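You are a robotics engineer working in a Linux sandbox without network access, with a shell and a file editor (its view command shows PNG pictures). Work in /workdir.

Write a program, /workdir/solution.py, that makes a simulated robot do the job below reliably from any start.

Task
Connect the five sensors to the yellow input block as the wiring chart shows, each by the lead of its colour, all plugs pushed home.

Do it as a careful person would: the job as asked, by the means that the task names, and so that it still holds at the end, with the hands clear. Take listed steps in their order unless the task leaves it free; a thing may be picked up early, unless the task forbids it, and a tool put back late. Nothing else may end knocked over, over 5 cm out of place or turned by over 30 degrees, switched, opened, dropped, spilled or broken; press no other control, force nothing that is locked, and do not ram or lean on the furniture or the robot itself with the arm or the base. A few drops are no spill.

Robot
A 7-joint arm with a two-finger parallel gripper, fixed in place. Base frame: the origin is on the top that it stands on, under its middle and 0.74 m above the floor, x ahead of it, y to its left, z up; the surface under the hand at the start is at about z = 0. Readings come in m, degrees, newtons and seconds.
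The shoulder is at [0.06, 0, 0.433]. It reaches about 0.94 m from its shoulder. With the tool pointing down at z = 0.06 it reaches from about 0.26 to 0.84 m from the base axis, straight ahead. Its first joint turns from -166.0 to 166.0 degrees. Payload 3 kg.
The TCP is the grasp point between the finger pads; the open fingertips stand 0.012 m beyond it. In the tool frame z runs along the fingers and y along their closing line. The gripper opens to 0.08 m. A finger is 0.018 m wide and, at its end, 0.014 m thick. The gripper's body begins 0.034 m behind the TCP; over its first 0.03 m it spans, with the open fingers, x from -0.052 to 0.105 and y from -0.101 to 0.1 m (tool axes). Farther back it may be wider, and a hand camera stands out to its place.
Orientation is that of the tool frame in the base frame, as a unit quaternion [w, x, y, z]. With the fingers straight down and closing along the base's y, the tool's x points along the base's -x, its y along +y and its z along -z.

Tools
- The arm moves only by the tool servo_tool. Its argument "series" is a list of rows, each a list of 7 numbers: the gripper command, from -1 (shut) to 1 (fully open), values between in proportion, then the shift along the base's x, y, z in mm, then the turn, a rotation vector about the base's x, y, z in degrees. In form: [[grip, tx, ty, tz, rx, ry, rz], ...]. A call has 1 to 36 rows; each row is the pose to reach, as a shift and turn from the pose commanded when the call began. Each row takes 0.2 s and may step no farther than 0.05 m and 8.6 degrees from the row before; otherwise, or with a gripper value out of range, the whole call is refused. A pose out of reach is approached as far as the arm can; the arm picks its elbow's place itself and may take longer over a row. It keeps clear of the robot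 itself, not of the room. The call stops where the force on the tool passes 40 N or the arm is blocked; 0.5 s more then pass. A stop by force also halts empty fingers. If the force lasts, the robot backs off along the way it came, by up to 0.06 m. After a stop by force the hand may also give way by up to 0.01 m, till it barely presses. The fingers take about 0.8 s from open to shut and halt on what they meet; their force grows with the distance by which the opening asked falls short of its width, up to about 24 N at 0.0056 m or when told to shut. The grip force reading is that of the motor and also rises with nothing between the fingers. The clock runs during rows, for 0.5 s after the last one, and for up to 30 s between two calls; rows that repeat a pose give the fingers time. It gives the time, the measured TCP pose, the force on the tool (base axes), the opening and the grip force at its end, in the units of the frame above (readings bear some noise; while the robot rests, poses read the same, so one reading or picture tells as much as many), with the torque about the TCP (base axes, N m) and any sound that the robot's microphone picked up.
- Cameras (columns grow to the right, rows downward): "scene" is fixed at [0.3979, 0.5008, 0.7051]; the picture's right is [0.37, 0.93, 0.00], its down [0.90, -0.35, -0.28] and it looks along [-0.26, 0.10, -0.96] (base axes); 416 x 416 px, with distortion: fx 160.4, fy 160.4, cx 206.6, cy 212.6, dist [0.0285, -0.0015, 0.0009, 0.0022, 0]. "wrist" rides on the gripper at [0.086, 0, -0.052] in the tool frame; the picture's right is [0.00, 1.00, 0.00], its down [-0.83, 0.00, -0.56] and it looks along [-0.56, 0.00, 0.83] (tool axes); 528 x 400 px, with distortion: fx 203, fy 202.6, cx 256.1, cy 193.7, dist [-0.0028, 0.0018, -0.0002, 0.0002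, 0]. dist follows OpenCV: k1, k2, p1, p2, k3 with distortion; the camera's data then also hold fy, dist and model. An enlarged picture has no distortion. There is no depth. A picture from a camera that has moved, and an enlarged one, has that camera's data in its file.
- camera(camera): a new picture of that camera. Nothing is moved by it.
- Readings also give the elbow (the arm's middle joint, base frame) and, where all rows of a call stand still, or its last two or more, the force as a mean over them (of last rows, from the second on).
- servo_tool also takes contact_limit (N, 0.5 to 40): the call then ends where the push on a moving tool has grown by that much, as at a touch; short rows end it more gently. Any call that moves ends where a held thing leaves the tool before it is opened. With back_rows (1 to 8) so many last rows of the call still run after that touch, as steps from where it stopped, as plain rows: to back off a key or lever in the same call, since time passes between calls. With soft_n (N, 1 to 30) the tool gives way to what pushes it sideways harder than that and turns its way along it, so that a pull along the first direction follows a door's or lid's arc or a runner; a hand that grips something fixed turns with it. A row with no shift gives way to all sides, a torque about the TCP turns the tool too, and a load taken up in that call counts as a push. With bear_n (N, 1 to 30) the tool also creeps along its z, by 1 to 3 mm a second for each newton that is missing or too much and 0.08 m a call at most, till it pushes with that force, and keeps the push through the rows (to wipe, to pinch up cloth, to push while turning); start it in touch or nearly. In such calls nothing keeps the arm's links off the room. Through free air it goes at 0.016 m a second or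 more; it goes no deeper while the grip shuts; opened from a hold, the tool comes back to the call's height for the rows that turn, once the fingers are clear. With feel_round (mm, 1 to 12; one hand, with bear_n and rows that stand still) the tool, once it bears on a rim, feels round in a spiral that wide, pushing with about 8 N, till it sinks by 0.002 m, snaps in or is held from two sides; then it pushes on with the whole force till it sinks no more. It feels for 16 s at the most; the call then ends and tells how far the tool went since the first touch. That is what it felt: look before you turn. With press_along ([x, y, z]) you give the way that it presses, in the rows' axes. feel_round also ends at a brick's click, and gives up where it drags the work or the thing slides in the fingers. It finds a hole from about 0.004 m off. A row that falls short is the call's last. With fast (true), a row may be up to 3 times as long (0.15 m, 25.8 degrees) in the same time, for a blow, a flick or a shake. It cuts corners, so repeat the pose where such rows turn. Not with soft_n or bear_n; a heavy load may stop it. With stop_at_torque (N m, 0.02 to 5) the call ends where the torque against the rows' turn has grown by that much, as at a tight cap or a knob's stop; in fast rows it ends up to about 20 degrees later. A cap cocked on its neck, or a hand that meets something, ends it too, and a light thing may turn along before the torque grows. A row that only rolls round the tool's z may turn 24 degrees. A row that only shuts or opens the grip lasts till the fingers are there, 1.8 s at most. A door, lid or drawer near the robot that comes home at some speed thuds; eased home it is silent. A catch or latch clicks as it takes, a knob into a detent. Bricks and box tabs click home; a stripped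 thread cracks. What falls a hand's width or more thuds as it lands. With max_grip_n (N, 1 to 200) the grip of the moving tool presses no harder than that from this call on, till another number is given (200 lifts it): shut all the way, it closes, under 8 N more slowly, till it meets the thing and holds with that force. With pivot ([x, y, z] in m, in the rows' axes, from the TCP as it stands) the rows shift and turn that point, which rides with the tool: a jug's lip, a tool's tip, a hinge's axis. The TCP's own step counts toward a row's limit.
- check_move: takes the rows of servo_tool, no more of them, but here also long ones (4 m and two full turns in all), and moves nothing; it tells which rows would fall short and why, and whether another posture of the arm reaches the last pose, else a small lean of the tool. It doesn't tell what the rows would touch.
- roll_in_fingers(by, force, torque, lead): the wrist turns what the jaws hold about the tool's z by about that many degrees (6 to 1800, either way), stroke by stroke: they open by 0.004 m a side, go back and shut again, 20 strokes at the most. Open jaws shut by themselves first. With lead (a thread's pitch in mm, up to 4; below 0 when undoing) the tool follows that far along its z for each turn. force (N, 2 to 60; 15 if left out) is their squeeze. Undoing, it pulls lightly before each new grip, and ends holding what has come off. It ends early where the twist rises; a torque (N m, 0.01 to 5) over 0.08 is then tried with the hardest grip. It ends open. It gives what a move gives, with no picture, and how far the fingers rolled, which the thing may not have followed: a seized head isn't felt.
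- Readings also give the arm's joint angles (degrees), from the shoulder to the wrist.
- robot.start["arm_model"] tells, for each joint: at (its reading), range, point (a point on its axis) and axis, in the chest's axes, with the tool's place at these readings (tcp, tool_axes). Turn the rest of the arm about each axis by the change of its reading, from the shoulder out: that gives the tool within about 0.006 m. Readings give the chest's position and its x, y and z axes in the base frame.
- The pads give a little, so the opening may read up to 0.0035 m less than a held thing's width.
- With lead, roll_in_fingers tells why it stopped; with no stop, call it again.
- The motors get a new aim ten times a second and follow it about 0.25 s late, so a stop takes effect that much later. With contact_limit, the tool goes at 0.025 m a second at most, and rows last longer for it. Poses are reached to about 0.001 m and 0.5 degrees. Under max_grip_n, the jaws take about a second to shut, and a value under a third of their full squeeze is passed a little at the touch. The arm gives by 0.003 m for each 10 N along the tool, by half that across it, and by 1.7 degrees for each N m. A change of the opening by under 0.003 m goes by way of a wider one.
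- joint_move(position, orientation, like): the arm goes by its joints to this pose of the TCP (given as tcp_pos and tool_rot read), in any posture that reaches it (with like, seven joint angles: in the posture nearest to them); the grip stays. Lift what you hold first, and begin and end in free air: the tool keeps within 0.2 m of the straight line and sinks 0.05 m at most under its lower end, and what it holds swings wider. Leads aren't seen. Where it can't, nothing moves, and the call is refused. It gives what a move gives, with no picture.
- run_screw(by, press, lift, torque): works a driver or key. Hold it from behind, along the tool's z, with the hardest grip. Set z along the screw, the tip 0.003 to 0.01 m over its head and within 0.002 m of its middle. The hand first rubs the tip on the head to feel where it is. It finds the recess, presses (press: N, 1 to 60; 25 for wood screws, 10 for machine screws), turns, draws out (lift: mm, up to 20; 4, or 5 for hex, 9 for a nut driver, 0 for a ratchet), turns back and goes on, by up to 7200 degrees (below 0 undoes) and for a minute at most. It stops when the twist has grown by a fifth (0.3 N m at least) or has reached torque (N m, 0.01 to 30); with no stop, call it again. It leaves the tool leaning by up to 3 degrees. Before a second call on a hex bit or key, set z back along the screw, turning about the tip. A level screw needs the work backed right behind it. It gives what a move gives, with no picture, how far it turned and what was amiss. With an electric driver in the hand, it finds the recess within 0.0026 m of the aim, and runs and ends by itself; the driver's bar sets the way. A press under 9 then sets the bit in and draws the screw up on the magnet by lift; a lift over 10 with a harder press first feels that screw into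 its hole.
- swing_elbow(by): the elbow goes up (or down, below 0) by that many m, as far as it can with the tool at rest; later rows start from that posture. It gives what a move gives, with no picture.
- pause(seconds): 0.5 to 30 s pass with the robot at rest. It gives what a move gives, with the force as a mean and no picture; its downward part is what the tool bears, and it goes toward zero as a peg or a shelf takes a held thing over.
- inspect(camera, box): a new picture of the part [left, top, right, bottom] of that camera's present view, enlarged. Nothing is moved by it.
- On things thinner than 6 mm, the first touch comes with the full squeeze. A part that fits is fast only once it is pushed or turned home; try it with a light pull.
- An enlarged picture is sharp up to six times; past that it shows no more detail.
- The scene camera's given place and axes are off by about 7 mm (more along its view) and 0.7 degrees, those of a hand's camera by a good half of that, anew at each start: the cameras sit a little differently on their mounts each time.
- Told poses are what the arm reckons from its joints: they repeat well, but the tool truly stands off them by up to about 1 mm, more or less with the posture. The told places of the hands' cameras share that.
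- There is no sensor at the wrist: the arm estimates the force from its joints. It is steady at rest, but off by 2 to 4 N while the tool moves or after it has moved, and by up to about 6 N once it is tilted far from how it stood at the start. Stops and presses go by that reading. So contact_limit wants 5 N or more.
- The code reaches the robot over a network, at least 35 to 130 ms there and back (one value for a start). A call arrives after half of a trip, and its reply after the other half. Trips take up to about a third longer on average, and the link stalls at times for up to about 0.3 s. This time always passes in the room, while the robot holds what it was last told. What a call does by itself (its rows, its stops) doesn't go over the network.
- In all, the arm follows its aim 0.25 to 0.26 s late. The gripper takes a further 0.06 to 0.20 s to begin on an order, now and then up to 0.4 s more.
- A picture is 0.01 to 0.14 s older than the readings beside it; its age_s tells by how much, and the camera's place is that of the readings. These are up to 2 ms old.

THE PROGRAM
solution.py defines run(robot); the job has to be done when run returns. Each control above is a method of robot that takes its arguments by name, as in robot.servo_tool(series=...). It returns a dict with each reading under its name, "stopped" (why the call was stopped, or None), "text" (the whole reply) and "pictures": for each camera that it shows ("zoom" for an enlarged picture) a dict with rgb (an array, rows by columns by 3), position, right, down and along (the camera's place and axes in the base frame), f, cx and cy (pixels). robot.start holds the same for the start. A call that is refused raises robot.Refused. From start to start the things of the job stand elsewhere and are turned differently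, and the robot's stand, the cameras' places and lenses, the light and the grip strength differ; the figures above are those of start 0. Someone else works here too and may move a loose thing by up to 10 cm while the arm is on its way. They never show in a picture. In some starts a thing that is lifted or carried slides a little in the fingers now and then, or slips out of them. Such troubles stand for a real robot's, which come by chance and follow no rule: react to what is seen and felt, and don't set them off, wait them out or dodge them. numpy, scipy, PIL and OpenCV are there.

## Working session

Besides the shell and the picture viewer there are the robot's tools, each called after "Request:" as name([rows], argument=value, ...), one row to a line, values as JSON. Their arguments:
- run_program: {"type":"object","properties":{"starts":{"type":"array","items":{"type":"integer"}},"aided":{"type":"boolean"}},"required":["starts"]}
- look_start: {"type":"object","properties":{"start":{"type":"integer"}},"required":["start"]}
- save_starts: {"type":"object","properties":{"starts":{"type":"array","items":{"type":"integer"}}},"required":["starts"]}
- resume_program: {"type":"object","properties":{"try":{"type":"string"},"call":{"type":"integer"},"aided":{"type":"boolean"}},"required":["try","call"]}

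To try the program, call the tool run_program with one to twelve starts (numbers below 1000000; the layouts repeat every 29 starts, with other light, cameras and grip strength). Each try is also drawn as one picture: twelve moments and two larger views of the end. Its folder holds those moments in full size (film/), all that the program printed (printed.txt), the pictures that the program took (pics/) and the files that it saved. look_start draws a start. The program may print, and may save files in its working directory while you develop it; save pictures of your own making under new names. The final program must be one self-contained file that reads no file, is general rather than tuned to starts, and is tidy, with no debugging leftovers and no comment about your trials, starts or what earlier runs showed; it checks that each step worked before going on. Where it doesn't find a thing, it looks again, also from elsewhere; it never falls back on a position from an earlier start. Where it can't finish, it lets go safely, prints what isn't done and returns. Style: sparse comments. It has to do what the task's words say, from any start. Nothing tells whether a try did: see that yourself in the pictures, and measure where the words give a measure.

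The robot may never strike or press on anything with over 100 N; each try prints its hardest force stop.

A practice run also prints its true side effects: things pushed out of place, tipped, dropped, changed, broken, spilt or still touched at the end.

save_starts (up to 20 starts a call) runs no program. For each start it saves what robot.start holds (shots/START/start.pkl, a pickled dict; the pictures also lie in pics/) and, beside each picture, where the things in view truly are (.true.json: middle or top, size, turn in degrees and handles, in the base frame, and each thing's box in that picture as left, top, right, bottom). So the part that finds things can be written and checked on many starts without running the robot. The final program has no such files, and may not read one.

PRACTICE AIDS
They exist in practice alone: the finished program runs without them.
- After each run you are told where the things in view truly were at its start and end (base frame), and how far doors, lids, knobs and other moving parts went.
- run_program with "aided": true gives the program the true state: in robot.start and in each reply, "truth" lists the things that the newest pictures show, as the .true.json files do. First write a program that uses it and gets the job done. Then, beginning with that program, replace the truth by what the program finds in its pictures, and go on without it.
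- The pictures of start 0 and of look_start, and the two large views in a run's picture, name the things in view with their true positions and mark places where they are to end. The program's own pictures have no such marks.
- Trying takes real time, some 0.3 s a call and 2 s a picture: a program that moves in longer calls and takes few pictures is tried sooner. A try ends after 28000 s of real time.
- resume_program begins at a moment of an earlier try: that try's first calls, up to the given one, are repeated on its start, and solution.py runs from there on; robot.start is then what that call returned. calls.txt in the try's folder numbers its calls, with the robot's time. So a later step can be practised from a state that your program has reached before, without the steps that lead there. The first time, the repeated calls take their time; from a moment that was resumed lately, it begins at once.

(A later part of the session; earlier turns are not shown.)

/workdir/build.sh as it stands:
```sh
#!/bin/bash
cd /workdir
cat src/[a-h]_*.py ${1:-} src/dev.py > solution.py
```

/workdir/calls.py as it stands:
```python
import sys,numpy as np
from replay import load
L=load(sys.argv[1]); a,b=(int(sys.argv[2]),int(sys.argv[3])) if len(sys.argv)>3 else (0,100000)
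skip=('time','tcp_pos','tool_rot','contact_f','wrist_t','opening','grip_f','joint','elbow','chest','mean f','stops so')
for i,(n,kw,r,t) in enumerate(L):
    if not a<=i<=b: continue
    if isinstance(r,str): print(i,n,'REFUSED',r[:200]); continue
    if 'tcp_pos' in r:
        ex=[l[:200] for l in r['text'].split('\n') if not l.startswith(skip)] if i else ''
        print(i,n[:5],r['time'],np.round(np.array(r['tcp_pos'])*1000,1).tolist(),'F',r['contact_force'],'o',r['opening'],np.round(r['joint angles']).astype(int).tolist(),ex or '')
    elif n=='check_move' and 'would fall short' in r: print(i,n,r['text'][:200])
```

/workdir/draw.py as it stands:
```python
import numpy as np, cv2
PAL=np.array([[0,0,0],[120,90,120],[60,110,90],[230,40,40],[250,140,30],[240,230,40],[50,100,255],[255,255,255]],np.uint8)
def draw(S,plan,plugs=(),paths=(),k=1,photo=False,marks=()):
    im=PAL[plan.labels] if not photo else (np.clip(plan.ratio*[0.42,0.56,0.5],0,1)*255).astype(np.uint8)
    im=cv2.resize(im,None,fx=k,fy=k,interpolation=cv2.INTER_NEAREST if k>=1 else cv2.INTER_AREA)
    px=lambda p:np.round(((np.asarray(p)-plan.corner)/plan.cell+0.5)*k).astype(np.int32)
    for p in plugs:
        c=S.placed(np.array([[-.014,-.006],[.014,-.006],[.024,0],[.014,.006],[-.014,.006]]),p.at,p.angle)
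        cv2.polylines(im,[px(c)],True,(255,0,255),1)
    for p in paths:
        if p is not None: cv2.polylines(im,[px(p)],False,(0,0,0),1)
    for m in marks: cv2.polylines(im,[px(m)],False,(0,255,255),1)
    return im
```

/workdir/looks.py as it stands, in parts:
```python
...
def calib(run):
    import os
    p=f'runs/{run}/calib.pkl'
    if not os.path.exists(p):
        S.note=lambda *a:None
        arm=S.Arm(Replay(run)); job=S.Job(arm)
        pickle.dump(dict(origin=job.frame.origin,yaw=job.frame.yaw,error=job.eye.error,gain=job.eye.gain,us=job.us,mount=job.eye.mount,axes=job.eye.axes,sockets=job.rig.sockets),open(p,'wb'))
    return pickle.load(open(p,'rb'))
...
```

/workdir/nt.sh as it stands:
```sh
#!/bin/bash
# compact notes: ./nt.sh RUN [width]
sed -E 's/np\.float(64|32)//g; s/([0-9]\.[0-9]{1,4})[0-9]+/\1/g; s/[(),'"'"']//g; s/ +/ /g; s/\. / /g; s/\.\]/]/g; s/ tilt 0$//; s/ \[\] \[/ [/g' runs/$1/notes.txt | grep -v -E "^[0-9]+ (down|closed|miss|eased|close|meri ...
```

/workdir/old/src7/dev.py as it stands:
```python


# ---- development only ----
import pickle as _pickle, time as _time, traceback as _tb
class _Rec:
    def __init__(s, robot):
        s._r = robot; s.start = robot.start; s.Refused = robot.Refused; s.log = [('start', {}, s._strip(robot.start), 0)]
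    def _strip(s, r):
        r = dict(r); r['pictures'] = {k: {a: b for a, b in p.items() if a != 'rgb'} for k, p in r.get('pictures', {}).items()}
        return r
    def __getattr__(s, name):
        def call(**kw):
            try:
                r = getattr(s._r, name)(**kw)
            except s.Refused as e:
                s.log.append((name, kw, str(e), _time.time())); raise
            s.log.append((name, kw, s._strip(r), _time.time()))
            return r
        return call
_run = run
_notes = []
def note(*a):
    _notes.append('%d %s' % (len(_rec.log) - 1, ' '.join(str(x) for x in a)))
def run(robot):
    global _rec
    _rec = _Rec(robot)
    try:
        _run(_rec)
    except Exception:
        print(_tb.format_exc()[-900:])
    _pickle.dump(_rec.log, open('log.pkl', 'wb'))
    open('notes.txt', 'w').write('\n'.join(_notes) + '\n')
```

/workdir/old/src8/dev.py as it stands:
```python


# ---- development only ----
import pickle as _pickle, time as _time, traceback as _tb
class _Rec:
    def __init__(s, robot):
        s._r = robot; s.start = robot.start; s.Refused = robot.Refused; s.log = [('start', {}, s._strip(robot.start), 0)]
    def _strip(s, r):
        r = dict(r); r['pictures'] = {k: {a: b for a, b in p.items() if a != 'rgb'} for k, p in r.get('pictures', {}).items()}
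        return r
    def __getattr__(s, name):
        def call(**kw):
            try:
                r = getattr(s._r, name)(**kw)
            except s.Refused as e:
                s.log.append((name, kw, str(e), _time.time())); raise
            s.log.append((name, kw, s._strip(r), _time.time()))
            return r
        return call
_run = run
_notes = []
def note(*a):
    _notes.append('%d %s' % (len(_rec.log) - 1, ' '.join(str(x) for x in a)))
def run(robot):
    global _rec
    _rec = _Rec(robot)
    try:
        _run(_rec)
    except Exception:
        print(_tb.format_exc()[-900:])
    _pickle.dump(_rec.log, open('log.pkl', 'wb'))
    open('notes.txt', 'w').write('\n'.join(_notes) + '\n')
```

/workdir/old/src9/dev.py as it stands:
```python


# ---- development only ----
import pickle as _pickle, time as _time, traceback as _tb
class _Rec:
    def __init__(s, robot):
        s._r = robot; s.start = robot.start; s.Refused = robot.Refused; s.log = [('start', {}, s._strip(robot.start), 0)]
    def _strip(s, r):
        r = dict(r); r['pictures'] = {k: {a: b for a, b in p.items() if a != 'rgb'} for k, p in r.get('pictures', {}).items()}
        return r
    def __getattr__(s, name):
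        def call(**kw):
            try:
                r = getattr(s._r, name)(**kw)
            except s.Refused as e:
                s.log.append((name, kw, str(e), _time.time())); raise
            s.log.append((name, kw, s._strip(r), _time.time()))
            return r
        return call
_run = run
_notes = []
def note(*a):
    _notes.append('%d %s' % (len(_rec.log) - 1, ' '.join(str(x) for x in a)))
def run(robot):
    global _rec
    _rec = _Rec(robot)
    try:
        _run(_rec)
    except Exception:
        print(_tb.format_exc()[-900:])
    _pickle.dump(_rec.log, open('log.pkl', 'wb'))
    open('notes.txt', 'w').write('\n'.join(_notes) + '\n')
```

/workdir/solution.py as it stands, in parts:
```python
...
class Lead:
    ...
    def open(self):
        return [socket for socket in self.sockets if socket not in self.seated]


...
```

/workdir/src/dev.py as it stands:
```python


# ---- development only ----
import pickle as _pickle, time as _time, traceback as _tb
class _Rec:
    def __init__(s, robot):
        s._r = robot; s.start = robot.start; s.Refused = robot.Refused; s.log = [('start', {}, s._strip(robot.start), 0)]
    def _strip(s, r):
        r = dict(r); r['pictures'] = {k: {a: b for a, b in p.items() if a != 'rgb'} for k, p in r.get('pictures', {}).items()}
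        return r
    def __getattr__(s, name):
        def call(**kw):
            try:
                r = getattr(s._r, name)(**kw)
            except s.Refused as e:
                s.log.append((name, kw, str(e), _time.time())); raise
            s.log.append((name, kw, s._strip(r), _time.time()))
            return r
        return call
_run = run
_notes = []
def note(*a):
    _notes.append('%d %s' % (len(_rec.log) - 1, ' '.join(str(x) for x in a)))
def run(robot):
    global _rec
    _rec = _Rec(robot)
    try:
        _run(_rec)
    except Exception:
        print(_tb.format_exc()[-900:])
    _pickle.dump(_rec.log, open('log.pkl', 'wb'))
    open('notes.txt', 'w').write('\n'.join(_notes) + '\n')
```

View /workdir/tmp/a.png

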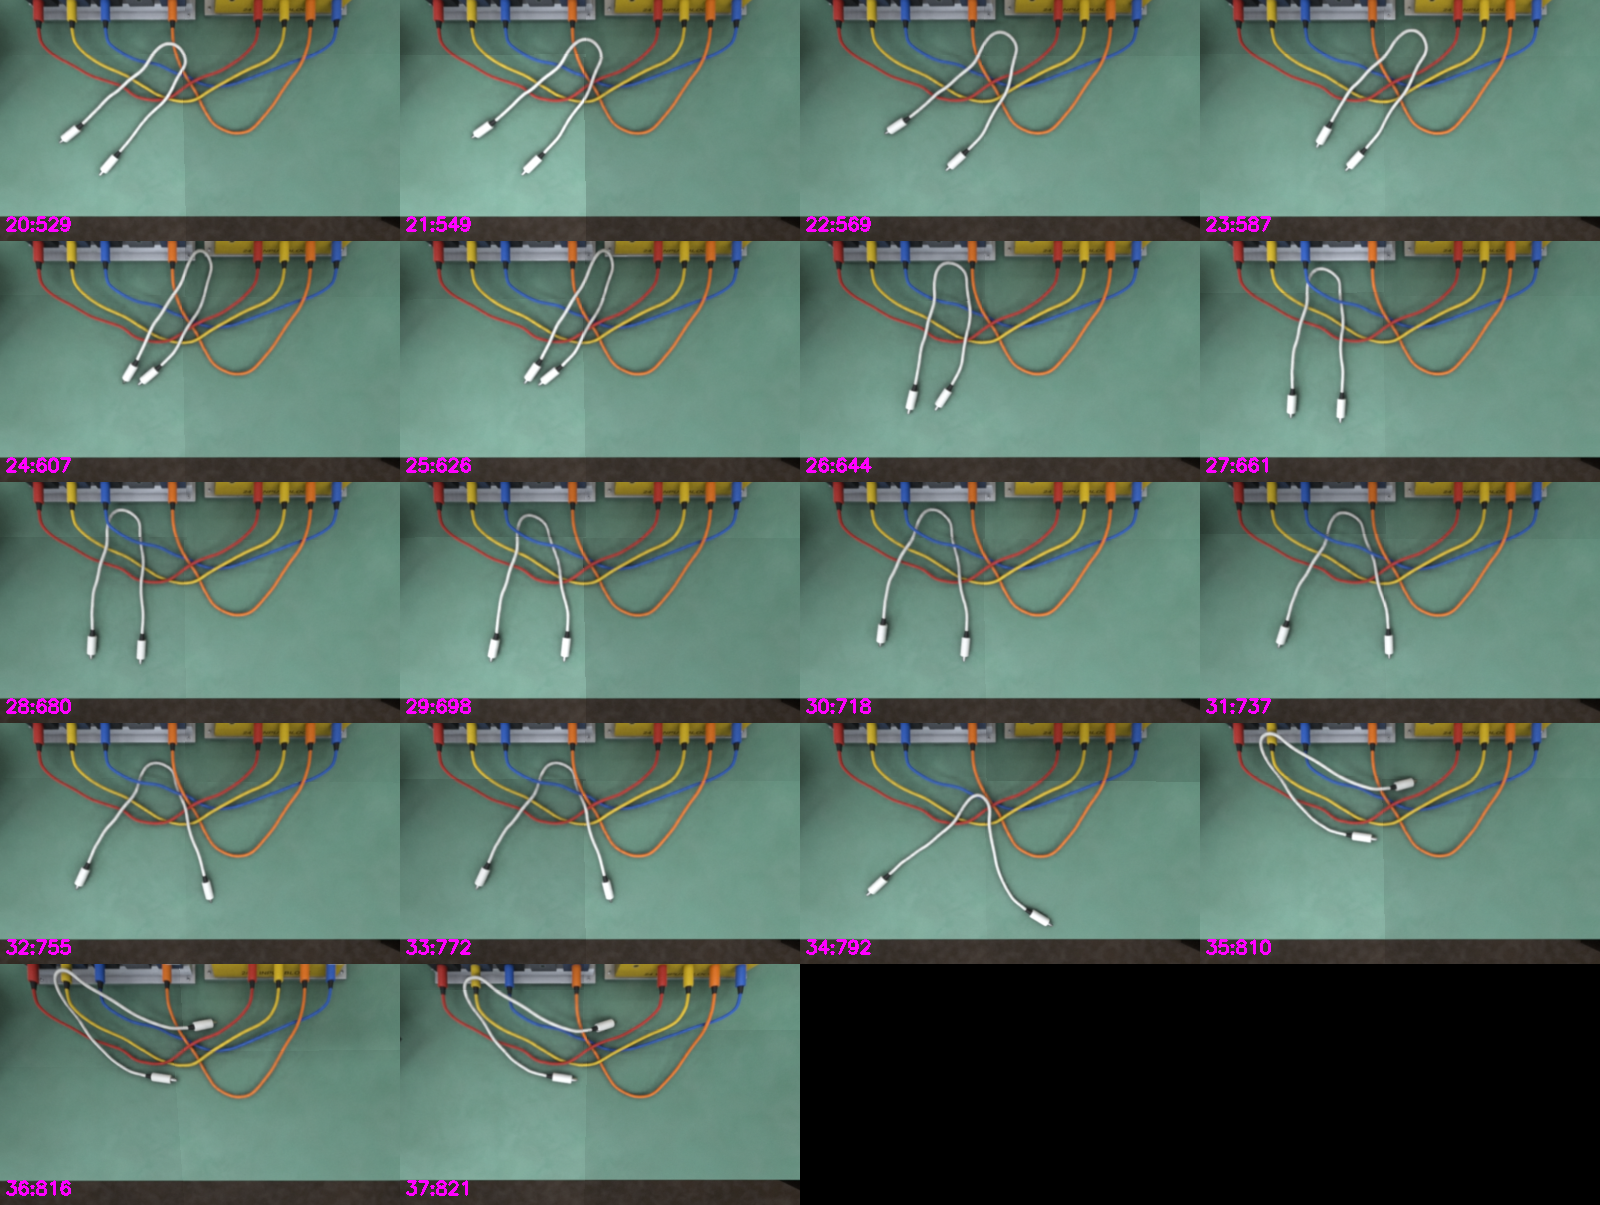

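```bash
cd /workdir && ./build.sh && python3 -m py_compile solution.py && echo ok
```

```text
ok
```

Request:
run_program(starts=[174])

```text
start 174: the program ran to its end; ended at 474 s after 386 calls; force stops 0; side effects: none; picture: runs/041_start174/film.png
truly, at the start (base frame, m): red lead middle [0.414, 0.358, 0.002]; red plug middle [0.341, 0.448, 0.006], turned 29.0 degrees; red plug middle [0.378, 0.468, 0.006], turned 29.0 degrees; yellow lead middle [0.234, 0.184, 0.002]; yellow plug middle [0.136, 0.245, 0.006], turned 48.0 degrees; yellow plug middle [0.164, 0.276, 0.006], turned 48.0 degrees; blue lead middle [0.512, 0.409, 0.002]; blue plug middle [0.43, 0.491, 0.006], turned 34.0 degrees; blue plug middle [0.465, 0.515, 0.006], turned 34.0 degrees; white lead middle [0.352, 0.285, 0.004]; white plug middle [0.289, 0.377, 0.006], turned 22.0 degrees; white plug middle [0.324, 0.402, 0.006], turned 19.0 degrees; orange lead middle [0.337, 0.211, 0.003]; orange plug middle [0.239, 0.285, 0.006], turned 43.0 degrees; orange plug middle [0.281, 0.303, 0.006], turned 49.0 degrees; wiring chart middle [0.162, 0.562, 0.145], turned 46.0 degrees
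truly, at the end (base frame, m): red lead middle [0.272, 0.354, 0.026]; red plug middle [0.113, 0.304, 0.045], turned 45.0 degrees; red plug middle [0.321, 0.513, 0.045], turned 45.0 degrees; yellow lead middle [0.301, 0.381, 0.023]; yellow plug middle [0.145, 0.336, 0.045], turned 46.0 degrees; yellow plug middle [0.346, 0.538, 0.045], turned 45.0 degrees; blue lead middle [0.334, 0.43, 0.024]; blue plug middle [0.176, 0.368, 0.045], turned 45.0 degrees; blue plug middle [0.396, 0.587, 0.045], turned 45.0 degrees; white lead middle [0.327, 0.366, 0.021]; white plug middle [0.208, 0.4, 0.045], turned 45.0 degrees; white plug middle [0.297, 0.488, 0.045], turned 45.0 degrees; orange lead middle [0.377, 0.425, 0.021]; orange plug middle [0.24, 0.432, 0.045], turned 45.0 degrees; orange plug middle [0.371, 0.563, 0.045], turned 45.0 degrees; wiring chart middle [0.162, 0.562, 0.145], turned 46.0 degrees
All five leads are connected and all ten plugs are home.
```

```bash
cd /workdir; grep -c "note(" solution.py; diff <(cat src/[a-h]_*.py) <(cat old/src9/[a-h]_*.py) && echo same; awk 'NR>1{d=$2-p; printf "%s:%s(%.1f) ", $1, substr($4,1,4), d} {p=$2}' <(sed -n '716,768p' runs/040_start174/calls.txt); echo; python3 - <<'E'
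import re
L=[l.split() for l in open('runs/040_start174/calls.txt')]
n=[(int(l[0]),l[3]) for l in L if len(l)>3]
k=0;i=0;out=[]
while i<len(n)-3:
    if all(x[1]=='inspect' for x in n[i:i+4]): out.append((k,n[i][0]-1)); k+=1; i+=4
    else: i+=1
print(out)
E
tail -3 runs/040_start174/calls.txt; cat runs/040_start174/printed.txt
```

```text
32
same
717:insp(0.0) 718:chec(2.1) 719:chec(0.1) 720:serv(4.7) 721:serv(1.4) 722:insp(0.1) 723:serv(1.4) 724:serv(1.6) 725:serv(1.1) 726:serv(3.3) 727:serv(1.0) 728:serv(1.0) 729:serv(1.0) 730:serv(1.1) 731:serv(4.8) 732:serv(1.2) 733:insp(0.1) 734:insp(0.0) 735:insp(0.1) 736:insp(0.1) 737:chec(2.2) 738:serv(5.0) 739:serv(1.2) 740:insp(0.0) 741:serv(1.5) 742:serv(1.6) 743:serv(1.0) 744:serv(4.9) 745:serv(1.4) 746:serv(1.0) 747:serv(1.2) 748:serv(1.1) 749:serv(5.0) 750:serv(1.0) 751:insp(0.1) 752:insp(0.0) 753:insp(0.1) 754:insp(0.1) 755:serv(2.8) 756:insp(0.1) 757:insp(0.1) 758:insp(0.0) 759:insp(0.1) 760:serv(3.2) 761:insp(0.1) 762:insp(0.1) 763:insp(0.1) 764:insp(0.0) 765:serv(2.9) 
[(0, 21), (1, 48), (2, 71), (3, 95), (4, 133), (5, 157), (6, 191), (7, 215), (8, 244), (9, 267), (10, 283), (11, 312), (12, 330), (13, 359), (14, 376), (15, 394), (16, 413), (17, 429), (18, 445), (19, 462), (20, 478), (21, 497), (22, 516), (23, 533), (24, 552), (25, 571), (26, 588), (27, 605), (28, 623), (29, 641), (30, 660), (31, 679), (32, 696), (33, 713), (34, 732), (35, 750), (36, 755), (37, 760)]
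763 932.4 s inspect
764 932.4 s inspect
765 935.3 s servo_tool
Not done: the white lead is not home in sensor 4 from the left.
Not done: the white lead is not home in input 1 from the left.
```

```bash
cd /workdir && python3 -c "
from looks import *
c=calib('041_start174'); print(c['origin'],c['yaw'])" && cat > solution.py <<'E'
def run(robot):
    print(robot.start['text'])
    robot.camera(camera='wrist')
    robot.camera(camera='scene')
E
```

```text
[0.25856785 0.46997777 0.        ] 135.05173403228204
```

Request:
resume_program(try="040_start174", call=744)

```text
start 174: the program ran to its end; ended at 912 s after 2 calls; force stops 1, the hardest at 40 N; side effects: none; picture: runs/042_start174/film.png
truly, at the start (base frame, m): red lead middle [0.414, 0.358, 0.002]; red plug middle [0.341, 0.448, 0.006], turned 29.0 degrees; red plug middle [0.378, 0.468, 0.006], turned 29.0 degrees; yellow lead middle [0.234, 0.184, 0.002]; yellow plug middle [0.136, 0.245, 0.006], turned 48.0 degrees; yellow plug middle [0.164, 0.276, 0.006], turned 48.0 degrees; blue lead middle [0.512, 0.409, 0.002]; blue plug middle [0.43, 0.491, 0.006], turned 34.0 degrees; blue plug middle [0.465, 0.515, 0.006], turned 34.0 degrees; white lead middle [0.352, 0.285, 0.004]; white plug middle [0.289, 0.377, 0.006], turned 22.0 degrees; white plug middle [0.324, 0.402, 0.006], turned 19.0 degrees; orange lead middle [0.337, 0.211, 0.003]; orange plug middle [0.239, 0.285, 0.006], turned 43.0 degrees; orange plug middle [0.281, 0.303, 0.006], turned 49.0 degrees; wiring chart middle [0.162, 0.562, 0.145], turned 46.0 degrees
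truly, at the end (base frame, m): red lead middle [0.347, 0.349, 0.012]; red plug middle [0.321, 0.513, 0.045], turned 44.0 degrees; yellow lead middle [0.302, 0.382, 0.025]; yellow plug middle [0.346, 0.538, 0.045], turned 45.0 degrees; blue lead middle [0.333, 0.43, 0.023]; blue plug middle [0.176, 0.368, 0.045], turned 45.0 degrees; blue plug middle [0.395, 0.587, 0.045], turned 45.0 degrees; white lead middle [0.426, 0.419, 0.009]; white plug middle [0.38, 0.325, 0.006], turned 141.0 degrees; white plug middle [0.358, 0.318, 0.006], turned 148.0 degrees; orange lead middle [0.376, 0.426, 0.018]; orange plug middle [0.24, 0.432, 0.045], turned 45.0 degrees; orange plug middle [0.371, 0.563, 0.045], turned 45.0 degrees; wiring chart middle [0.162, 0.562, 0.145], turned 46.0 degrees
time: 912.0
tcp_pos: [0.3257, 0.3592, 0.036]
tool_rot: [-0.002, 0.219, 0.976, 0.0]
contact_force: [1.8, 2.4, 0.7]
wrist_torque: [-0.35, 0.19, 0.13]
opening: 0.0
grip_force: 17.7
joint angles: [58.2, 39.7, -0.9, 138.0, 19.7, 2.5, 63.1]
elbow: [0.2008, 0.2251, 0.6241]
joints allow a turn about the tool's z of: [90.0, -340.0]
chest position: [0.0, -0.0001, 0.4332]
chest axes: [[1.0, 0.0, 0.0], [0.0, 1.0, 0.0], [0.0, 0.0, 1.0]]
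stops so far: 1, the hardest at 40 N
```

```bash
cd /workdir && cp old/final_040.py solution.py; ls -d runs/04*; ls runs/042*/pics | tail -6
```

```text
runs/040_start174
runs/040_start176
runs/040_start177
runs/040_start178
runs/040_start180
runs/040_start186
runs/040_start189
runs/040_start190
runs/040_start194
runs/040_start199
runs/040_start201
runs/040_start202
runs/041_start174
runs/042_start174
802_wrist.json
802_wrist.png
803_scene.json
803_scene.png
```

```bash
cd /workdir && for r in 71,100 157,220 283,360; do awk 'NR>1{d=$2-p; printf "%s:%s(%.1f) ", $1, substr($4,1,4), d} {p=$2}' <(sed -n "${r}p" runs/040_start174/calls.txt); echo; echo; done; ./nt.sh 041_start174 150 | grep -v regrasp | head -40; head -3 runs/042_start174/calls.txt; wc -l runs/042_start174/calls.txt
```

```text
72:insp(0.1) 73:insp(0.0) 74:insp(0.1) 75:insp(0.1) 76:chec(2.5) 77:chec(0.1) 78:chec(0.0) 79:chec(0.1) 80:chec(0.0) 81:chec(0.1) 82:chec(0.1) 83:chec(0.5) 84:serv(2.6) 85:insp(0.1) 86:serv(1.5) 87:serv(1.5) 88:serv(1.0) 89:serv(1.8) 90:serv(1.2) 91:serv(1.1) 92:serv(1.0) 93:serv(1.2) 94:serv(2.2) 95:swin(0.9) 96:insp(0.0) 97:insp(0.1) 98:insp(0.1) 99:insp(0.1) 100:chec(2.3) 

158:insp(0.1) 159:insp(0.1) 160:insp(0.0) 161:insp(0.1) 162:chec(1.8) 163:chec(0.1) 164:chec(0.1) 165:chec(0.0) 166:chec(0.1) 167:chec(0.1) 168:serv(2.7) 169:insp(0.1) 170:chec(0.2) 171:chec(0.0) 172:chec(0.1) 173:chec(0.1) 174:chec(0.0) 175:chec(0.1) 176:serv(1.4) 177:serv(1.6) 178:serv(1.1) 179:serv(1.8) 180:swin(0.9) 181:swin(1.1) 182:serv(1.5) 183:serv(2.7) 184:serv(1.0) 185:serv(1.0) 186:serv(1.0) 187:serv(1.2) 188:join(4.9) 189:swin(0.9) 190:serv(2.2) 191:swin(0.8) 192:insp(0.1) 193:insp(0.1) 194:insp(0.1) 195:insp(0.1) 196:chec(2.1) 197:chec(0.0) 198:chec(0.1) 199:chec(0.1) 200:chec(0.0) 201:chec(0.1)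 202:chec(0.1) 203:chec(0.0) 204:chec(0.8) 205:serv(5.2) 206:insp(0.1) 207:serv(1.4) 208:serv(1.6) 209:serv(0.9) 210:serv(4.2) 211:serv(1.3) 212:serv(1.0) 213:serv(1.0) 214:serv(1.2) 215:serv(5.0) 216:insp(0.0) 217:insp(0.1) 218:insp(0.1) 219:insp(0.1) 220:chec(2.0) 

284:insp(0.1) 285:insp(0.0) 286:insp(0.1) 287:insp(0.1) 288:chec(2.3) 289:serv(2.2) 290:insp(0.1) 291:chec(0.2) 292:serv(1.4) 293:serv(1.6) 294:serv(1.2) 295:serv(1.7) 296:serv(2.8) 297:swin(0.9) 298:serv(3.6) 299:swin(0.8) 300:serv(6.4) 301:serv(1.8) 302:serv(3.8) 303:chec(0.1) 304:serv(2.3) 305:serv(1.6) 306:serv(1.8) 307:serv(1.4) 308:serv(1.0) 309:serv(0.9) 310:serv(1.2) 311:serv(1.6) 312:serv(1.6) 313:insp(0.0) 314:insp(0.1) 315:insp(0.1) 316:insp(0.1) 317:chec(1.8) 318:serv(2.7) 319:insp(0.1) 320:serv(1.5) 321:serv(1.5) 322:serv(0.8) 323:serv(1.0) 324:serv(2.4) 325:serv(1.1) 326:serv(1.2) 327:serv(1.0) 328:serv(1.2) 329:swin(1.2) 330:serv(2.7) 331:insp(0.1) 332:insp(0.0) 333:insp(0.1) 334:insp(0.1) 335:chec(1.6) 336:serv(2.8) 337:insp(0.1) 338:chec(0.2) 339:serv(1.3) 340:serv(1.6) 341:serv(1.0) 342:serv(1.2) 343:serv(1.2) 344:swin(1.1) 345:chec(0.0) 346:chec(0.1) 347:chec(0.1) 348:chec(0.0) 349:serv(3.2) 350:serv(1.6) 351:serv(1.8) 352:serv(1.3) 353:serv(1.0) 354:serv(1.0) 355:serv(1.0) 356:serv(1.7) 357:swin(0.9) 358:serv(2.0) 359:swin(0.9) 360:insp(0.1) 

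25 look [r [43 74 -17 84 86 -16] o [-144 117 0 -102 134 5] y [-203 69 3 -245 71 4] b [138 106 -11 179 114 -11] w [-1 94 -26 -43 87 -23]]
26 pick blue [138 106] -11 turn 0 gap 0.00 tilt 0 roll 0
32 hang [174 140] spot [124 190] socket 2 side 1
52 look [r [84 85 -17 44 74 -17] o [-144 117 0] y [-245 72 4 -203 69 3] b [2] [143 191 -87] w [0 94 -25 -43 87 -22]]
53 pick blue [143 191] -87 turn 0 gap 0.00 tilt 0 roll 0
75 look [r [43 74 -16 83 85 -16] o [-144 117 -1 -102 134 4] y [-204 69 3 -246 72 3] w [-1 94 -26]]
81 drag yellow index 30 [-190 242] -6 to [-187 272] lift 0.0 merit 13.0
97 look [r [43 73 -17 84 85 -16] o [-144 117 0 -102 134 5] y [-198 100 7 -242 100 7] w [0 93 -26]]
108 pick yellow [-198 100] 7 turn 20 gap 0.00 tilt 15 roll 0
111 flipped False
123 hang [-239 140] spot [-194 200] socket 7 side -1
147 look [r [43 74 -17 84 85 -16] o [-144 117 0 -102 134 5] y [7] [-165 213 93] w [0 94 -26]]
148 pick yellow [-165 213] 93 turn 0 gap 0.004 tilt 0 roll 0
171 look [r [44 74 -15 84 86 -16] o [-144 117 0 -102 134 5] w [0 94 -25]]
172 pick orange [-144 117] 0 turn 0 gap 0.00 tilt 0 roll 0
178 hooked [-100 274]
178 hang [160 90] spot [214 190] socket 4 side 1
198 look [r [43 74 -15 83 86 -16] o [4] [198 211 -90] w [-14 110 71 -4 98 69]]
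199 pick orange [198 211] -90 turn 0 gap 0.00 tilt 0 roll 0
221 look [r [43 74 -17 84 86 -17] w [-3 98 68]]
222 drag red index 36 [ 2 266] 53 to [-29 413] lift 0.0 merit 13.9
226 short 0.9 F -0.6
238 look [r [46 238 -11 4 224 -18] w [-8 144 0]]
239 pick red [ 46 238] -11 turn 0 gap 0.00 tilt 0 roll 0
245 hang [ -0 233] spot [-199 155] socket 6 side 0
265 look [r [6] [-160 171 76] w [-5 143 3]]
266 pick red [-160 171] 76 turn 0 gap 0.00 tilt 0 roll 0
291 look [w [-5 143 4]]
292 drag white index 28 [ -8 306] -3 to [ -9 381] lift 0.0 merit 14.3
308 look [w [1 219 1 -21 211 -6]]
309 drag white index 6 [-27 265] -6 to [-56 257] lift 0.0 merit 15.6
325 look [w [-50 203 -11 7 203 -22]]
326 pick white [-50 203] -11 turn 0 gap 0.00 tilt 0 roll 0
332 hang [ -2 226] spot [184 190] socket 3 side 1
355 look [w [3] [173 212 -94]]
356 pick white [173 212] -94 turn 0 gap 0.00 tilt 0 roll 0
379 look []
381 gaps [ 0.4 -0 0.3 0.5 0.3] skew [-0.1 -0.1 -0.1 0.3 0.5]
383 gaps [0.6 0.8 0.7 0.7 0.4] skew [-0.2 -0.1 0.3 0.1 0.4]
386 setbacks [0.5 0.0 0.5 0.0 1.0]
1 1.0 s servo_tool
2 1.0 s inspect
3 5.6 s servo_tool
746 runs/042_start174/calls.txt
```

```bash
cd /workdir && python3 calls.py 041_start174 97 135 | cut -c1-230; cat > solution.py <<'E'
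def run(robot):
    print(robot.start['text'])
    robot.camera(camera='wrist')
    robot.camera(camera='scene')
E
```

```text
98 check_move would fall short: row 2, 3, 4 (row 2: the arm would meet the robot's body; short by 0.024 m and 0.0 degrees; no clear posture reaches the last pose from here)
99 check_move would fall short: row 2, 3, 4 (row 2: the arm would meet the robot's body; short by 0.024 m and 0.0 degrees; no clear posture reaches the last pose from here)
100 check_move would fall short: row 2, 3, 4 (row 2: the arm would meet the robot's body; short by 0.024 m and 0.0 degrees; no clear posture reaches the last pose from here)
101 check_move would fall short: row 2, 3, 4 (row 2: the arm would meet the robot's body; short by 0.02 m and 0.0 degrees; no clear posture reaches the last pose from here)
102 check_move would fall short: row 2, 3, 4 (row 2: the arm would meet the robot's body; short by 0.024 m and 0.0 degrees; no clear posture reaches the last pose from here)
103 check_move would fall short: row 3, 4 (row 3: the arm would meet the robot's body; short by 0.044 m and 0.0 degrees; no clear posture reaches the last pose from here; it does with the tool turned by [-4.0, 30.0,
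104 check_move would fall short: row 3, 4 (row 3: the arm would meet the robot's body; short by 0.042 m and 14.0 degrees; no clear posture reaches the last pose from here; it does with the tool turned by [-2.0, 15.0
105 check_move would fall short: row 3, 4 (row 3: the arm would meet the robot's body; short by 0.044 m and 0.0 degrees; no clear posture reaches the last pose from here)
106 check_move would fall short: row 3, 4 (row 3: the arm would meet the robot's body; short by 0.042 m and 14.0 degrees; no clear posture reaches the last pose from here; it does with the tool turned by [-13.0, 7.0
107 check_move would fall short: row 3, 4 (row 3: the arm would meet the robot's body; short by 0.044 m and 0.0 degrees; no clear posture reaches the last pose from here; it does with the tool turned by [-29.0, 7.0,
109 servo 122.0 [195.2, 257.6, 75.6] F [1.3, 1.1, -0.1] o 0.0282 [40, 30, 5, 152, -107, 3, -11] 
110 servo 123.5 [250.5, 277.6, 150.4] F [0.0, 2.0, -1.1] o 0.0282 [14, 12, 31, 163, -42, 9, -76] 
111 swing 124.4 [250.6, 277.8, 150.5] F [0.0, 0.7, -0.9] o 0.0282 [14, 12, 31, 163, -42, 9, -76] ['out of reach, approached as far as the arm can: row 1']
112 joint 126.8 [194.5, 257.8, 75.1] F [-0.9, 1.4, -2.7] o 0.0282 [70, 28, -13, 166, -24, -15, -80] 
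113 servo 127.8 [195.5, 257.8, 75.1] F [-0.5, 0.5, -2.8] o 0.0282 [70, 28, -13, 166, -25, -15, -80] 
115 check_move would fall short: row 2, 3 (row 2: the arm would meet the robot's body; short by 0.044 m and 0.0 degrees; no clear posture reaches the last pose from here; it does with the tool turned by [-3.0, 30.0,
116 check_move would fall short: row 2, 3 (row 2: the arm would meet the robot's body; short by 0.044 m and 14.0 degrees; no clear posture reaches the last pose from here; it does with the tool turned by [-23.0, 18.
117 check_move would fall short: row 2, 3 (row 2: the arm would meet the robot's body; short by 0.044 m and 0.0 degrees; no clear posture reaches the last pose from here)
118 check_move would fall short: row 2, 3 (row 2: the arm would meet the robot's body; short by 0.044 m and 14.0 degrees; no clear posture reaches the last pose from here; it does with the tool turned by [-13.0, 7.0
119 check_move would fall short: row 2, 3 (row 2: the arm would meet the robot's body; short by 0.044 m and 0.0 degrees; no clear posture reaches the last pose from here; it does with the tool turned by [-29.0, 7.0,
121 servo 129.8 [195.9, 257.4, 27.3] F [-0.8, -0.6, -1.0] o 0.0282 [36, 42, 4, 157, -43, -14, -81] 
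122 servo 131.4 [193.5, 257.0, 14.5] F [0.6, 0.5, 0.2] o 0.0282 [38, 45, 3, 155, -42, -16, -82] 
123 servo 132.6 [193.5, 257.0, 14.5] F [0.3, 0.9, -0.6] o 0.0111 [38, 45, 3, 155, -42, -16, -82] 
124 servo 134.4 [214.0, 295.2, 140.1] F [2.0, 0.9, -3.8] o 0.0111 [-11, 26, 52, 162, -37, 12, -84] 
125 swing 136.2 [213.9, 295.1, 139.8] F [2.1, 1.0, -1.6] o 0.0111 [14, 16, 44, 163, 22, 10, -127] ['out of reach, approached as far as the arm can: row 1']
126 joint 137.3 [214.0, 295.1, 139.8] F [1.0, 1.7, -1.6] o 0.0111 [24, 14, 36, 162, 35, 12, -136] 
127 swing 138.2 [214.0, 295.1, 139.7] F [1.3, 1.4, -1.2] o 0.0111 [24, 14, 36, 162, 35, 12, -136] ['out of reach, approached as far as the arm can: row 1']
128 servo 140.6 [187.8, 285.2, 359.9] F [0.4, 1.0, -2.2] o 0.0111 [27, -44, 32, 164, 41, 65, -118] 
129 swing 141.7 [188.1, 285.7, 360.0] F [0.1, 0.7, -2.4] o 0.0111 [38, -40, 21, 164, 33, 60, -112] ['out of reach, approached as far as the arm can: row 1']
130 servo 144.5 [158.8, 220.5, 470.2] F [-0.7, 2.0, -2.5] o 0.0111 [39, -63, 11, 160, 24, 86, -107] 
131 servo 146.8 [239.2, 216.0, 469.8] F [1.1, 1.3, 0.3] o 0.0111 [30, -53, 8, 157, 22, 79, -105] 
132 servo 148.6 [243.9, 222.1, 394.8] F [-1.0, 0.9, 0.7] o 0.0111 [31, -48, 11, 165, 25, 66, -108] 
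133 servo 152.6 [421.1, 399.2, 170.3] F [-0.1, 0.1, -1.9] o 0.0111 [32, 26, 13, 128, 20, 28, -109] 
135 servo 155.4 [362.6, 522.1, 53.8] F [2.5, 1.9, -0.6] o 0.0111 [46, 49, 12, 110, 17, 20, -97] 
```

Request:
resume_program(try="040_start174", call=182)

```text
start 174: the program ran to its end; ended at 203 s after 2 calls; force stops 0; side effects: yellow lead b is still touched; picture: runs/043_start174/film.png
truly, at the start (base frame, m): red lead middle [0.414, 0.358, 0.002]; red plug middle [0.341, 0.448, 0.006], turned 29.0 degrees; red plug middle [0.378, 0.468, 0.006], turned 29.0 degrees; yellow lead middle [0.234, 0.184, 0.002]; yellow plug middle [0.136, 0.245, 0.006], turned 48.0 degrees; yellow plug middle [0.164, 0.276, 0.006], turned 48.0 degrees; blue lead middle [0.512, 0.409, 0.002]; blue plug middle [0.43, 0.491, 0.006], turned 34.0 degrees; blue plug middle [0.465, 0.515, 0.006], turned 34.0 degrees; white lead middle [0.352, 0.285, 0.004]; white plug middle [0.289, 0.377, 0.006], turned 22.0 degrees; white plug middle [0.324, 0.402, 0.006], turned 19.0 degrees; orange lead middle [0.337, 0.211, 0.003]; orange plug middle [0.239, 0.285, 0.006], turned 43.0 degrees; orange plug middle [0.281, 0.303, 0.006], turned 49.0 degrees; wiring chart middle [0.162, 0.562, 0.145], turned 46.0 degrees
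truly, at the end (base frame, m): red lead middle [0.414, 0.358, 0.002]; red plug middle [0.341, 0.448, 0.006], turned 29.0 degrees; red plug middle [0.378, 0.468, 0.006], turned 29.0 degrees; yellow lead middle [0.273, 0.252, 0.098]; yellow plug middle [0.158, 0.22, 0.006], turned 93.0 degrees; yellow plug middle [0.198, 0.293, 0.217], turned 67.0 degrees; blue lead middle [0.335, 0.429, 0.026]; blue plug middle [0.176, 0.368, 0.045], turned 45.0 degrees; blue plug middle [0.396, 0.587, 0.045], turned 45.0 degrees; white lead middle [0.437, 0.435, 0.005]; white plug middle [0.336, 0.387, 0.007], turned 111.0 degrees; white plug middle [0.323, 0.405, 0.007], turned 111.0 degrees; orange lead middle [0.377, 0.424, 0.022]; orange plug middle [0.24, 0.432, 0.045], turned 45.0 degrees; orange plug middle [0.371, 0.563, 0.045], turned 45.0 degrees; wiring chart middle [0.162, 0.562, 0.145], turned 46.0 degrees
time: 203.0
tcp_pos: [0.2043, 0.2907, 0.226]
tool_rot: [-0.027, 0.971, -0.204, -0.124]
contact_force: [2.3, 2.1, -3.2]
wrist_torque: [-0.26, 0.42, 0.05]
opening: 0.0111
grip_force: 22.9
joint angles: [31.5, 16.2, 20.1, 136.9, -163.9, -32.8, 60.8]
elbow: [0.1838, 0.1091, 0.7151]
out of reach, approached as far as the arm can: row 4 (row 4: joint 5, 6 at its end (1 is at the shoulder); short by 0.012 m and 1.0 degrees)
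joints allow a turn about the tool's z of: [60.0, -260.0]
chest position: [0.0, -0.0001, 0.4332]
chest axes: [[1.0, 0.0, 0.0], [0.0, 1.0, 0.0], [0.0, 0.0, 1.0]]
```

```bash
cd /workdir && cp old/final_040.py solution.py; ls runs/043*/pics | tail -4
```

```text
212_wrist.json
212_wrist.png
213_scene.json
213_scene.png
```

```bash
cd /workdir && cat > tmp/probe.py <<'E'
def run(robot):
    print(robot.start['text'])
    robot.camera(camera='scene')
E
cp tmp/probe.py solution.py
```

```text
(no output)
```

Request:
resume_program(try="040_start174", call=215)

```text
start 174: the program ran to its end; ended at 245 s after 1 calls; force stops 0; side effects: none; picture: runs/044_start174/film.png
truly, at the start (base frame, m): red lead middle [0.414, 0.358, 0.002]; red plug middle [0.341, 0.448, 0.006], turned 29.0 degrees; red plug middle [0.378, 0.468, 0.006], turned 29.0 degrees; yellow lead middle [0.234, 0.184, 0.002]; yellow plug middle [0.136, 0.245, 0.006], turned 48.0 degrees; yellow plug middle [0.164, 0.276, 0.006], turned 48.0 degrees; blue lead middle [0.512, 0.409, 0.002]; blue plug middle [0.43, 0.491, 0.006], turned 34.0 degrees; blue plug middle [0.465, 0.515, 0.006], turned 34.0 degrees; white lead middle [0.352, 0.285, 0.004]; white plug middle [0.289, 0.377, 0.006], turned 22.0 degrees; white plug middle [0.324, 0.402, 0.006], turned 19.0 degrees; orange lead middle [0.337, 0.211, 0.003]; orange plug middle [0.239, 0.285, 0.006], turned 43.0 degrees; orange plug middle [0.281, 0.303, 0.006], turned 49.0 degrees; wiring chart middle [0.162, 0.562, 0.145], turned 46.0 degrees
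truly, at the end (base frame, m): red lead middle [0.414, 0.358, 0.002]; red plug middle [0.341, 0.448, 0.006], turned 29.0 degrees; red plug middle [0.378, 0.468, 0.006], turned 29.0 degrees; yellow lead middle [0.309, 0.218, 0.003]; yellow plug middle [0.186, 0.226, 0.006], turned 80.0 degrees; yellow plug middle [0.216, 0.274, 0.006], turned 81.0 degrees; blue lead middle [0.335, 0.429, 0.026]; blue plug middle [0.176, 0.368, 0.045], turned 45.0 degrees; blue plug middle [0.396, 0.587, 0.045], turned 45.0 degrees; white lead middle [0.437, 0.435, 0.005]; white plug middle [0.336, 0.387, 0.007], turned 111.0 degrees; white plug middle [0.323, 0.405, 0.007], turned 111.0 degrees; orange lead middle [0.377, 0.424, 0.022]; orange plug middle [0.24, 0.432, 0.045], turned 45.0 degrees; orange plug middle [0.371, 0.563, 0.045], turned 45.0 degrees; wiring chart middle [0.162, 0.562, 0.145], turned 46.0 degrees
time: 245.3
tcp_pos: [0.3393, 0.3881, 0.3063]
tool_rot: [0.065, 0.911, -0.376, 0.158]
contact_force: [-0.8, -0.3, -2.0]
wrist_torque: [-0.05, -0.16, 0.06]
opening: 0.0299
grip_force: 0.0
joint angles: [43.0, 1.8, 16.4, 136.2, -25.7, 50.3, -57.5]
elbow: [0.1088, 0.0781, 0.7461]
joints allow a turn about the tool's z of: [170.0, -150.0]
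chest position: [0.0, -0.0001, 0.4332]
chest axes: [[1.0, 0.0, 0.0], [0.0, 1.0, 0.0], [0.0, 0.0, 1.0]]
```

```bash
cd /workdir && cp old/final_040.py solution.py
```

```text
(no output)
```

```bash
cd /workdir && python3 - <<'E'
L=[l.split() for l in open('runs/040_start174/calls.txt')]
L=[(int(l[0]),float(l[1]),l[3]) for l in L if len(l)>3]
line=[];i=1;k=0
while i<len(L):
    if all(x[2]=='inspect' for x in L[i:i+4]) and i+3<len(L):
        if L[i][0]>215: print(' '.join(line))
        line=['[%d] %d:'%(k,L[i][0]+4)]; k+=1; i+=4; continue
    d=L[i][1]-L[i-1][1]; t=L[i][2]
    line.append('c' if t=='check_move' else 'i' if t=='inspect' else '%s%.1f'%({'servo_tool':'','swing_elbow':'S','joint_move':'J'}[t],d)); i+=1
E
```

```text
[6] 196: c c c c c c c c c 5.2 i 1.4 1.6 0.9 4.2 1.3 1.0 1.0 1.2 5.0
[7] 220: c 2.2 i c 1.8 1.6 1.0 1.9 S2.2 2.3 S1.0 2.8 2.2 1.8 3.9 c 2.4 1.6 1.7 1.4 1.0 1.2 1.1 1.6 1.8
[8] 249: c 3.6 i c 1.4 1.5 1.0 1.2 1.2 c 3.6 1.4 1.8 1.3 1.4 1.0 1.2 1.5 1.8
[9] 272: c 2.4 i 1.5 1.6 0.9 3.2 1.0 1.2 0.9 1.2 2.4
[10] 288: c 2.2 i c 1.4 1.6 1.2 1.7 2.8 S0.9 3.6 S0.8 6.4 1.8 3.8 c 2.3 1.6 1.8 1.4 1.0 0.9 1.2 1.6 1.6
[11] 317: c 2.7 i 1.5 1.5 0.8 1.0 2.4 1.1 1.2 1.0 1.2 S1.2 2.7
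[12] 335: c 2.8 i c 1.3 1.6 1.0 1.2 1.2 S1.1 c c c c 3.2 1.6 1.8 1.3 1.0 1.0 1.0 1.7 S0.9 2.0 S0.9
[13] 364: c 2.7 i 1.4 1.6 1.2 4.8 1.1 1.0 1.0 1.2 2.3 S0.9
[14] 381: c 2.0 i 1.4 1.6 0.8 1.0 1.5 1.2 1.2 1.0 1.1 S1.5 1.5
[15] 399: c 4.7 2.2 i 1.4 1.6 1.0 3.0 1.1 1.0 1.0 1.2 S0.8 5.0 2.0
[16] 418: c 2.0 i 1.5 1.6 1.0 1.5 1.0 1.2 1.0 1.1 1.6
[17] 434: c 2.0 i 1.5 1.6 1.0 4.1 1.0 1.0 1.2 1.3 1.8
[18] 450: c 2.2 i 1.5 1.6 0.8 1.1 4.0 1.2 0.9 1.0 1.2 1.8
[19] 467: c 2.2 i 1.4 1.6 1.0 3.8 1.2 1.0 1.1 1.3 2.0
[20] 483: c 4.9 2.7 i 1.5 1.5 1.0 4.2 1.0 1.0 0.9 1.2 S0.9 5.0 2.3
[21] 502: c 5.1 2.6 i 1.4 1.6 1.0 3.8 1.1 1.0 1.0 1.2 S1.1 5.1 2.4
[22] 521: c 2.5 i 1.5 1.5 0.8 1.0 1.6 1.1 1.2 1.0 1.2 2.4
[23] 538: c 5.0 2.6 i 1.5 1.5 1.0 1.8 1.2 1.2 1.0 1.3 S0.9 5.0 2.3
[24] 557: c 5.1 2.6 i 1.5 1.6 0.7 1.0 1.0 1.0 1.2 1.4 S1.4 4.9 2.2
[25] 576: c 2.0 i 1.5 1.5 1.2 3.4 1.2 0.9 1.0 1.2 1.8 S0.9
[26] 593: c 2.2 i 1.4 1.6 1.0 3.8 1.1 1.0 1.0 1.1 1.8 S0.9
[27] 610: c 4.9 1.9 i 1.4 1.6 0.8 0.8 1.0 1.2 1.3 5.1 1.6 S0.9
[28] 628: c 2.0 i 1.4 1.6 1.0 3.5 1.2 1.0 1.0 1.3 S0.9 1.6 S0.8
[29] 646: c c 2.2 i 1.5 1.6 1.1 1.8 1.2 1.2 1.1 1.3 S0.9 1.8 S0.9
[30] 665: c c 2.0 i 1.4 1.6 1.0 3.3 1.2 1.0 1.4 1.1 S1.2 1.5 S0.9
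[31] 684: c 2.0 i 1.4 1.6 1.0 3.0 1.2 0.9 1.0 1.2 S1.2 1.6
[32] 701: c 5.0 1.2 i 1.4 1.6 1.0 1.0 1.1 1.4 1.4 5.0 0.9
[33] 718: c c 4.7 1.4 i 1.4 1.6 1.1 3.3 1.0 1.0 1.0 1.1 4.8 1.2
[34] 737: c 5.0 1.2 i 1.5 1.6 1.0 4.9 1.4 1.0 1.2 1.1 5.0 1.0
[35] 755: 2.8
[36] 760: 3.2
```

```bash
cd /workdir && cp tmp/probe.py solution.py; paste <(awk '{print $1,$2}' runs/040_start174/calls.txt) <(awk '{print $2}' runs/042_start174/calls.txt) | awk 'NR<=744{d=$3-$2; if (d-p>0.25||p-d>0.25) printf "%s(%.1f) ", $1, d-p; p=d}'; echo
```

```text
368(-0.6) 385(-0.5) 393(-0.3) 569(-0.5) 617(0.3) 675(-0.4) 677(-0.3) 695(-0.3) 708(0.5) 710(-0.3) 
```

Request:
resume_program(try="040_start174", call=359)

```text
start 174: the program ran to its end; ended at 429 s after 1 calls; force stops 1, the hardest at 40 N; side effects: none; picture: runs/045_start174/film.png
truly, at the start (base frame, m): red lead middle [0.414, 0.358, 0.002]; red plug middle [0.341, 0.448, 0.006], turned 29.0 degrees; red plug middle [0.378, 0.468, 0.006], turned 29.0 degrees; yellow lead middle [0.234, 0.184, 0.002]; yellow plug middle [0.136, 0.245, 0.006], turned 48.0 degrees; yellow plug middle [0.164, 0.276, 0.006], turned 48.0 degrees; blue lead middle [0.512, 0.409, 0.002]; blue plug middle [0.43, 0.491, 0.006], turned 34.0 degrees; blue plug middle [0.465, 0.515, 0.006], turned 34.0 degrees; white lead middle [0.352, 0.285, 0.004]; white plug middle [0.289, 0.377, 0.006], turned 22.0 degrees; white plug middle [0.324, 0.402, 0.006], turned 19.0 degrees; orange lead middle [0.337, 0.211, 0.003]; orange plug middle [0.239, 0.285, 0.006], turned 43.0 degrees; orange plug middle [0.281, 0.303, 0.006], turned 49.0 degrees; wiring chart middle [0.162, 0.562, 0.145], turned 46.0 degrees
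truly, at the end (base frame, m): red lead middle [0.43, 0.404, 0.012]; red plug middle [0.352, 0.29, 0.006], turned 117.0 degrees; red plug middle [0.321, 0.513, 0.045], turned 45.0 degrees; yellow lead middle [0.302, 0.382, 0.026]; yellow plug middle [0.145, 0.336, 0.045], turned 45.0 degrees; yellow plug middle [0.346, 0.538, 0.045], turned 45.0 degrees; blue lead middle [0.333, 0.43, 0.023]; blue plug middle [0.176, 0.368, 0.045], turned 45.0 degrees; blue plug middle [0.396, 0.587, 0.045], turned 45.0 degrees; white lead middle [0.427, 0.429, 0.009]; white plug middle [0.388, 0.326, 0.006], turned 150.0 degrees; white plug middle [0.369, 0.327, 0.006], turned 156.0 degrees; orange lead middle [0.375, 0.425, 0.017]; orange plug middle [0.24, 0.432, 0.045], turned 45.0 degrees; orange plug middle [0.371, 0.563, 0.045], turned 45.0 degrees; wiring chart middle [0.162, 0.562, 0.145], turned 46.0 degrees
time: 428.8
tcp_pos: [0.3347, 0.3927, 0.298]
tool_rot: [0.064, 0.909, -0.381, 0.159]
contact_force: [-0.1, 0.0, -1.8]
wrist_torque: [-0.1, 0.02, 0.0]
opening: 0.0299
grip_force: 0.0
joint angles: [33.6, 3.2, 26.6, 136.0, -27.4, 49.8, -54.9]
elbow: [0.1158, 0.0811, 0.7441]
out of reach, approached as far as the arm can: row 1
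chest position: [0.0, -0.0001, 0.4332]
chest axes: [[1.0, 0.0, 0.0], [0.0, 1.0, 0.0], [0.0, 0.0, 1.0]]
stops so far: 1, the hardest at 40 N
```

```bash
cd /workdir && cp old/final_040.py solution.py
```

```text
(no output)
```

```bash
cd /workdir && cp tmp/probe.py solution.py
```

```text
(no output)
```

Request:
resume_program(try="040_start174", call=344)

```text
start 174: the program ran to its end; ended at 412 s after 1 calls; force stops 0; side effects: none; picture: runs/046_start174/film.png
truly, at the start (base frame, m): red lead middle [0.414, 0.358, 0.002]; red plug middle [0.341, 0.448, 0.006], turned 29.0 degrees; red plug middle [0.378, 0.468, 0.006], turned 29.0 degrees; yellow lead middle [0.234, 0.184, 0.002]; yellow plug middle [0.136, 0.245, 0.006], turned 48.0 degrees; yellow plug middle [0.164, 0.276, 0.006], turned 48.0 degrees; blue lead middle [0.512, 0.409, 0.002]; blue plug middle [0.43, 0.491, 0.006], turned 34.0 degrees; blue plug middle [0.465, 0.515, 0.006], turned 34.0 degrees; white lead middle [0.352, 0.285, 0.004]; white plug middle [0.289, 0.377, 0.006], turned 22.0 degrees; white plug middle [0.324, 0.402, 0.006], turned 19.0 degrees; orange lead middle [0.337, 0.211, 0.003]; orange plug middle [0.239, 0.285, 0.006], turned 43.0 degrees; orange plug middle [0.281, 0.303, 0.006], turned 49.0 degrees; wiring chart middle [0.162, 0.562, 0.145], turned 46.0 degrees
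truly, at the end (base frame, m): red lead middle [0.43, 0.404, 0.012]; red plug middle [0.352, 0.29, 0.006], turned 117.0 degrees; red plug middle [0.321, 0.513, 0.045], turned 45.0 degrees; yellow lead middle [0.302, 0.382, 0.026]; yellow plug middle [0.145, 0.336, 0.045], turned 45.0 degrees; yellow plug middle [0.346, 0.538, 0.045], turned 45.0 degrees; blue lead middle [0.333, 0.43, 0.023]; blue plug middle [0.176, 0.368, 0.045], turned 45.0 degrees; blue plug middle [0.396, 0.587, 0.045], turned 45.0 degrees; white lead middle [0.427, 0.429, 0.009]; white plug middle [0.388, 0.326, 0.006], turned 150.0 degrees; white plug middle [0.369, 0.327, 0.006], turned 156.0 degrees; orange lead middle [0.375, 0.425, 0.017]; orange plug middle [0.24, 0.432, 0.045], turned 45.0 degrees; orange plug middle [0.371, 0.563, 0.045], turned 45.0 degrees; wiring chart middle [0.162, 0.562, 0.145], turned 46.0 degrees
time: 411.9
tcp_pos: [0.2446, 0.2738, 0.1104]
tool_rot: [0.006, 0.991, 0.025, -0.13]
contact_force: [0.8, 1.6, -1.7]
wrist_torque: [-0.29, 0.2, -0.03]
opening: 0.0
grip_force: 15.9
joint angles: [17.7, 21.5, 29.5, 158.8, -1.8, 13.4, -134.6]
elbow: [0.2208, 0.0941, 0.7011]
out of reach, approached as far as the arm can: row 1
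chest position: [0.0, -0.0001, 0.4332]
chest axes: [[1.0, 0.0, 0.0], [0.0, 1.0, 0.0], [0.0, 0.0, 1.0]]
```

```bash
cd /workdir && cp old/final_040.py solution.py
```

```text
(no output)
```

```bash
cd /workdir && cp tmp/probe.py solution.py
```

```text
(no output)
```

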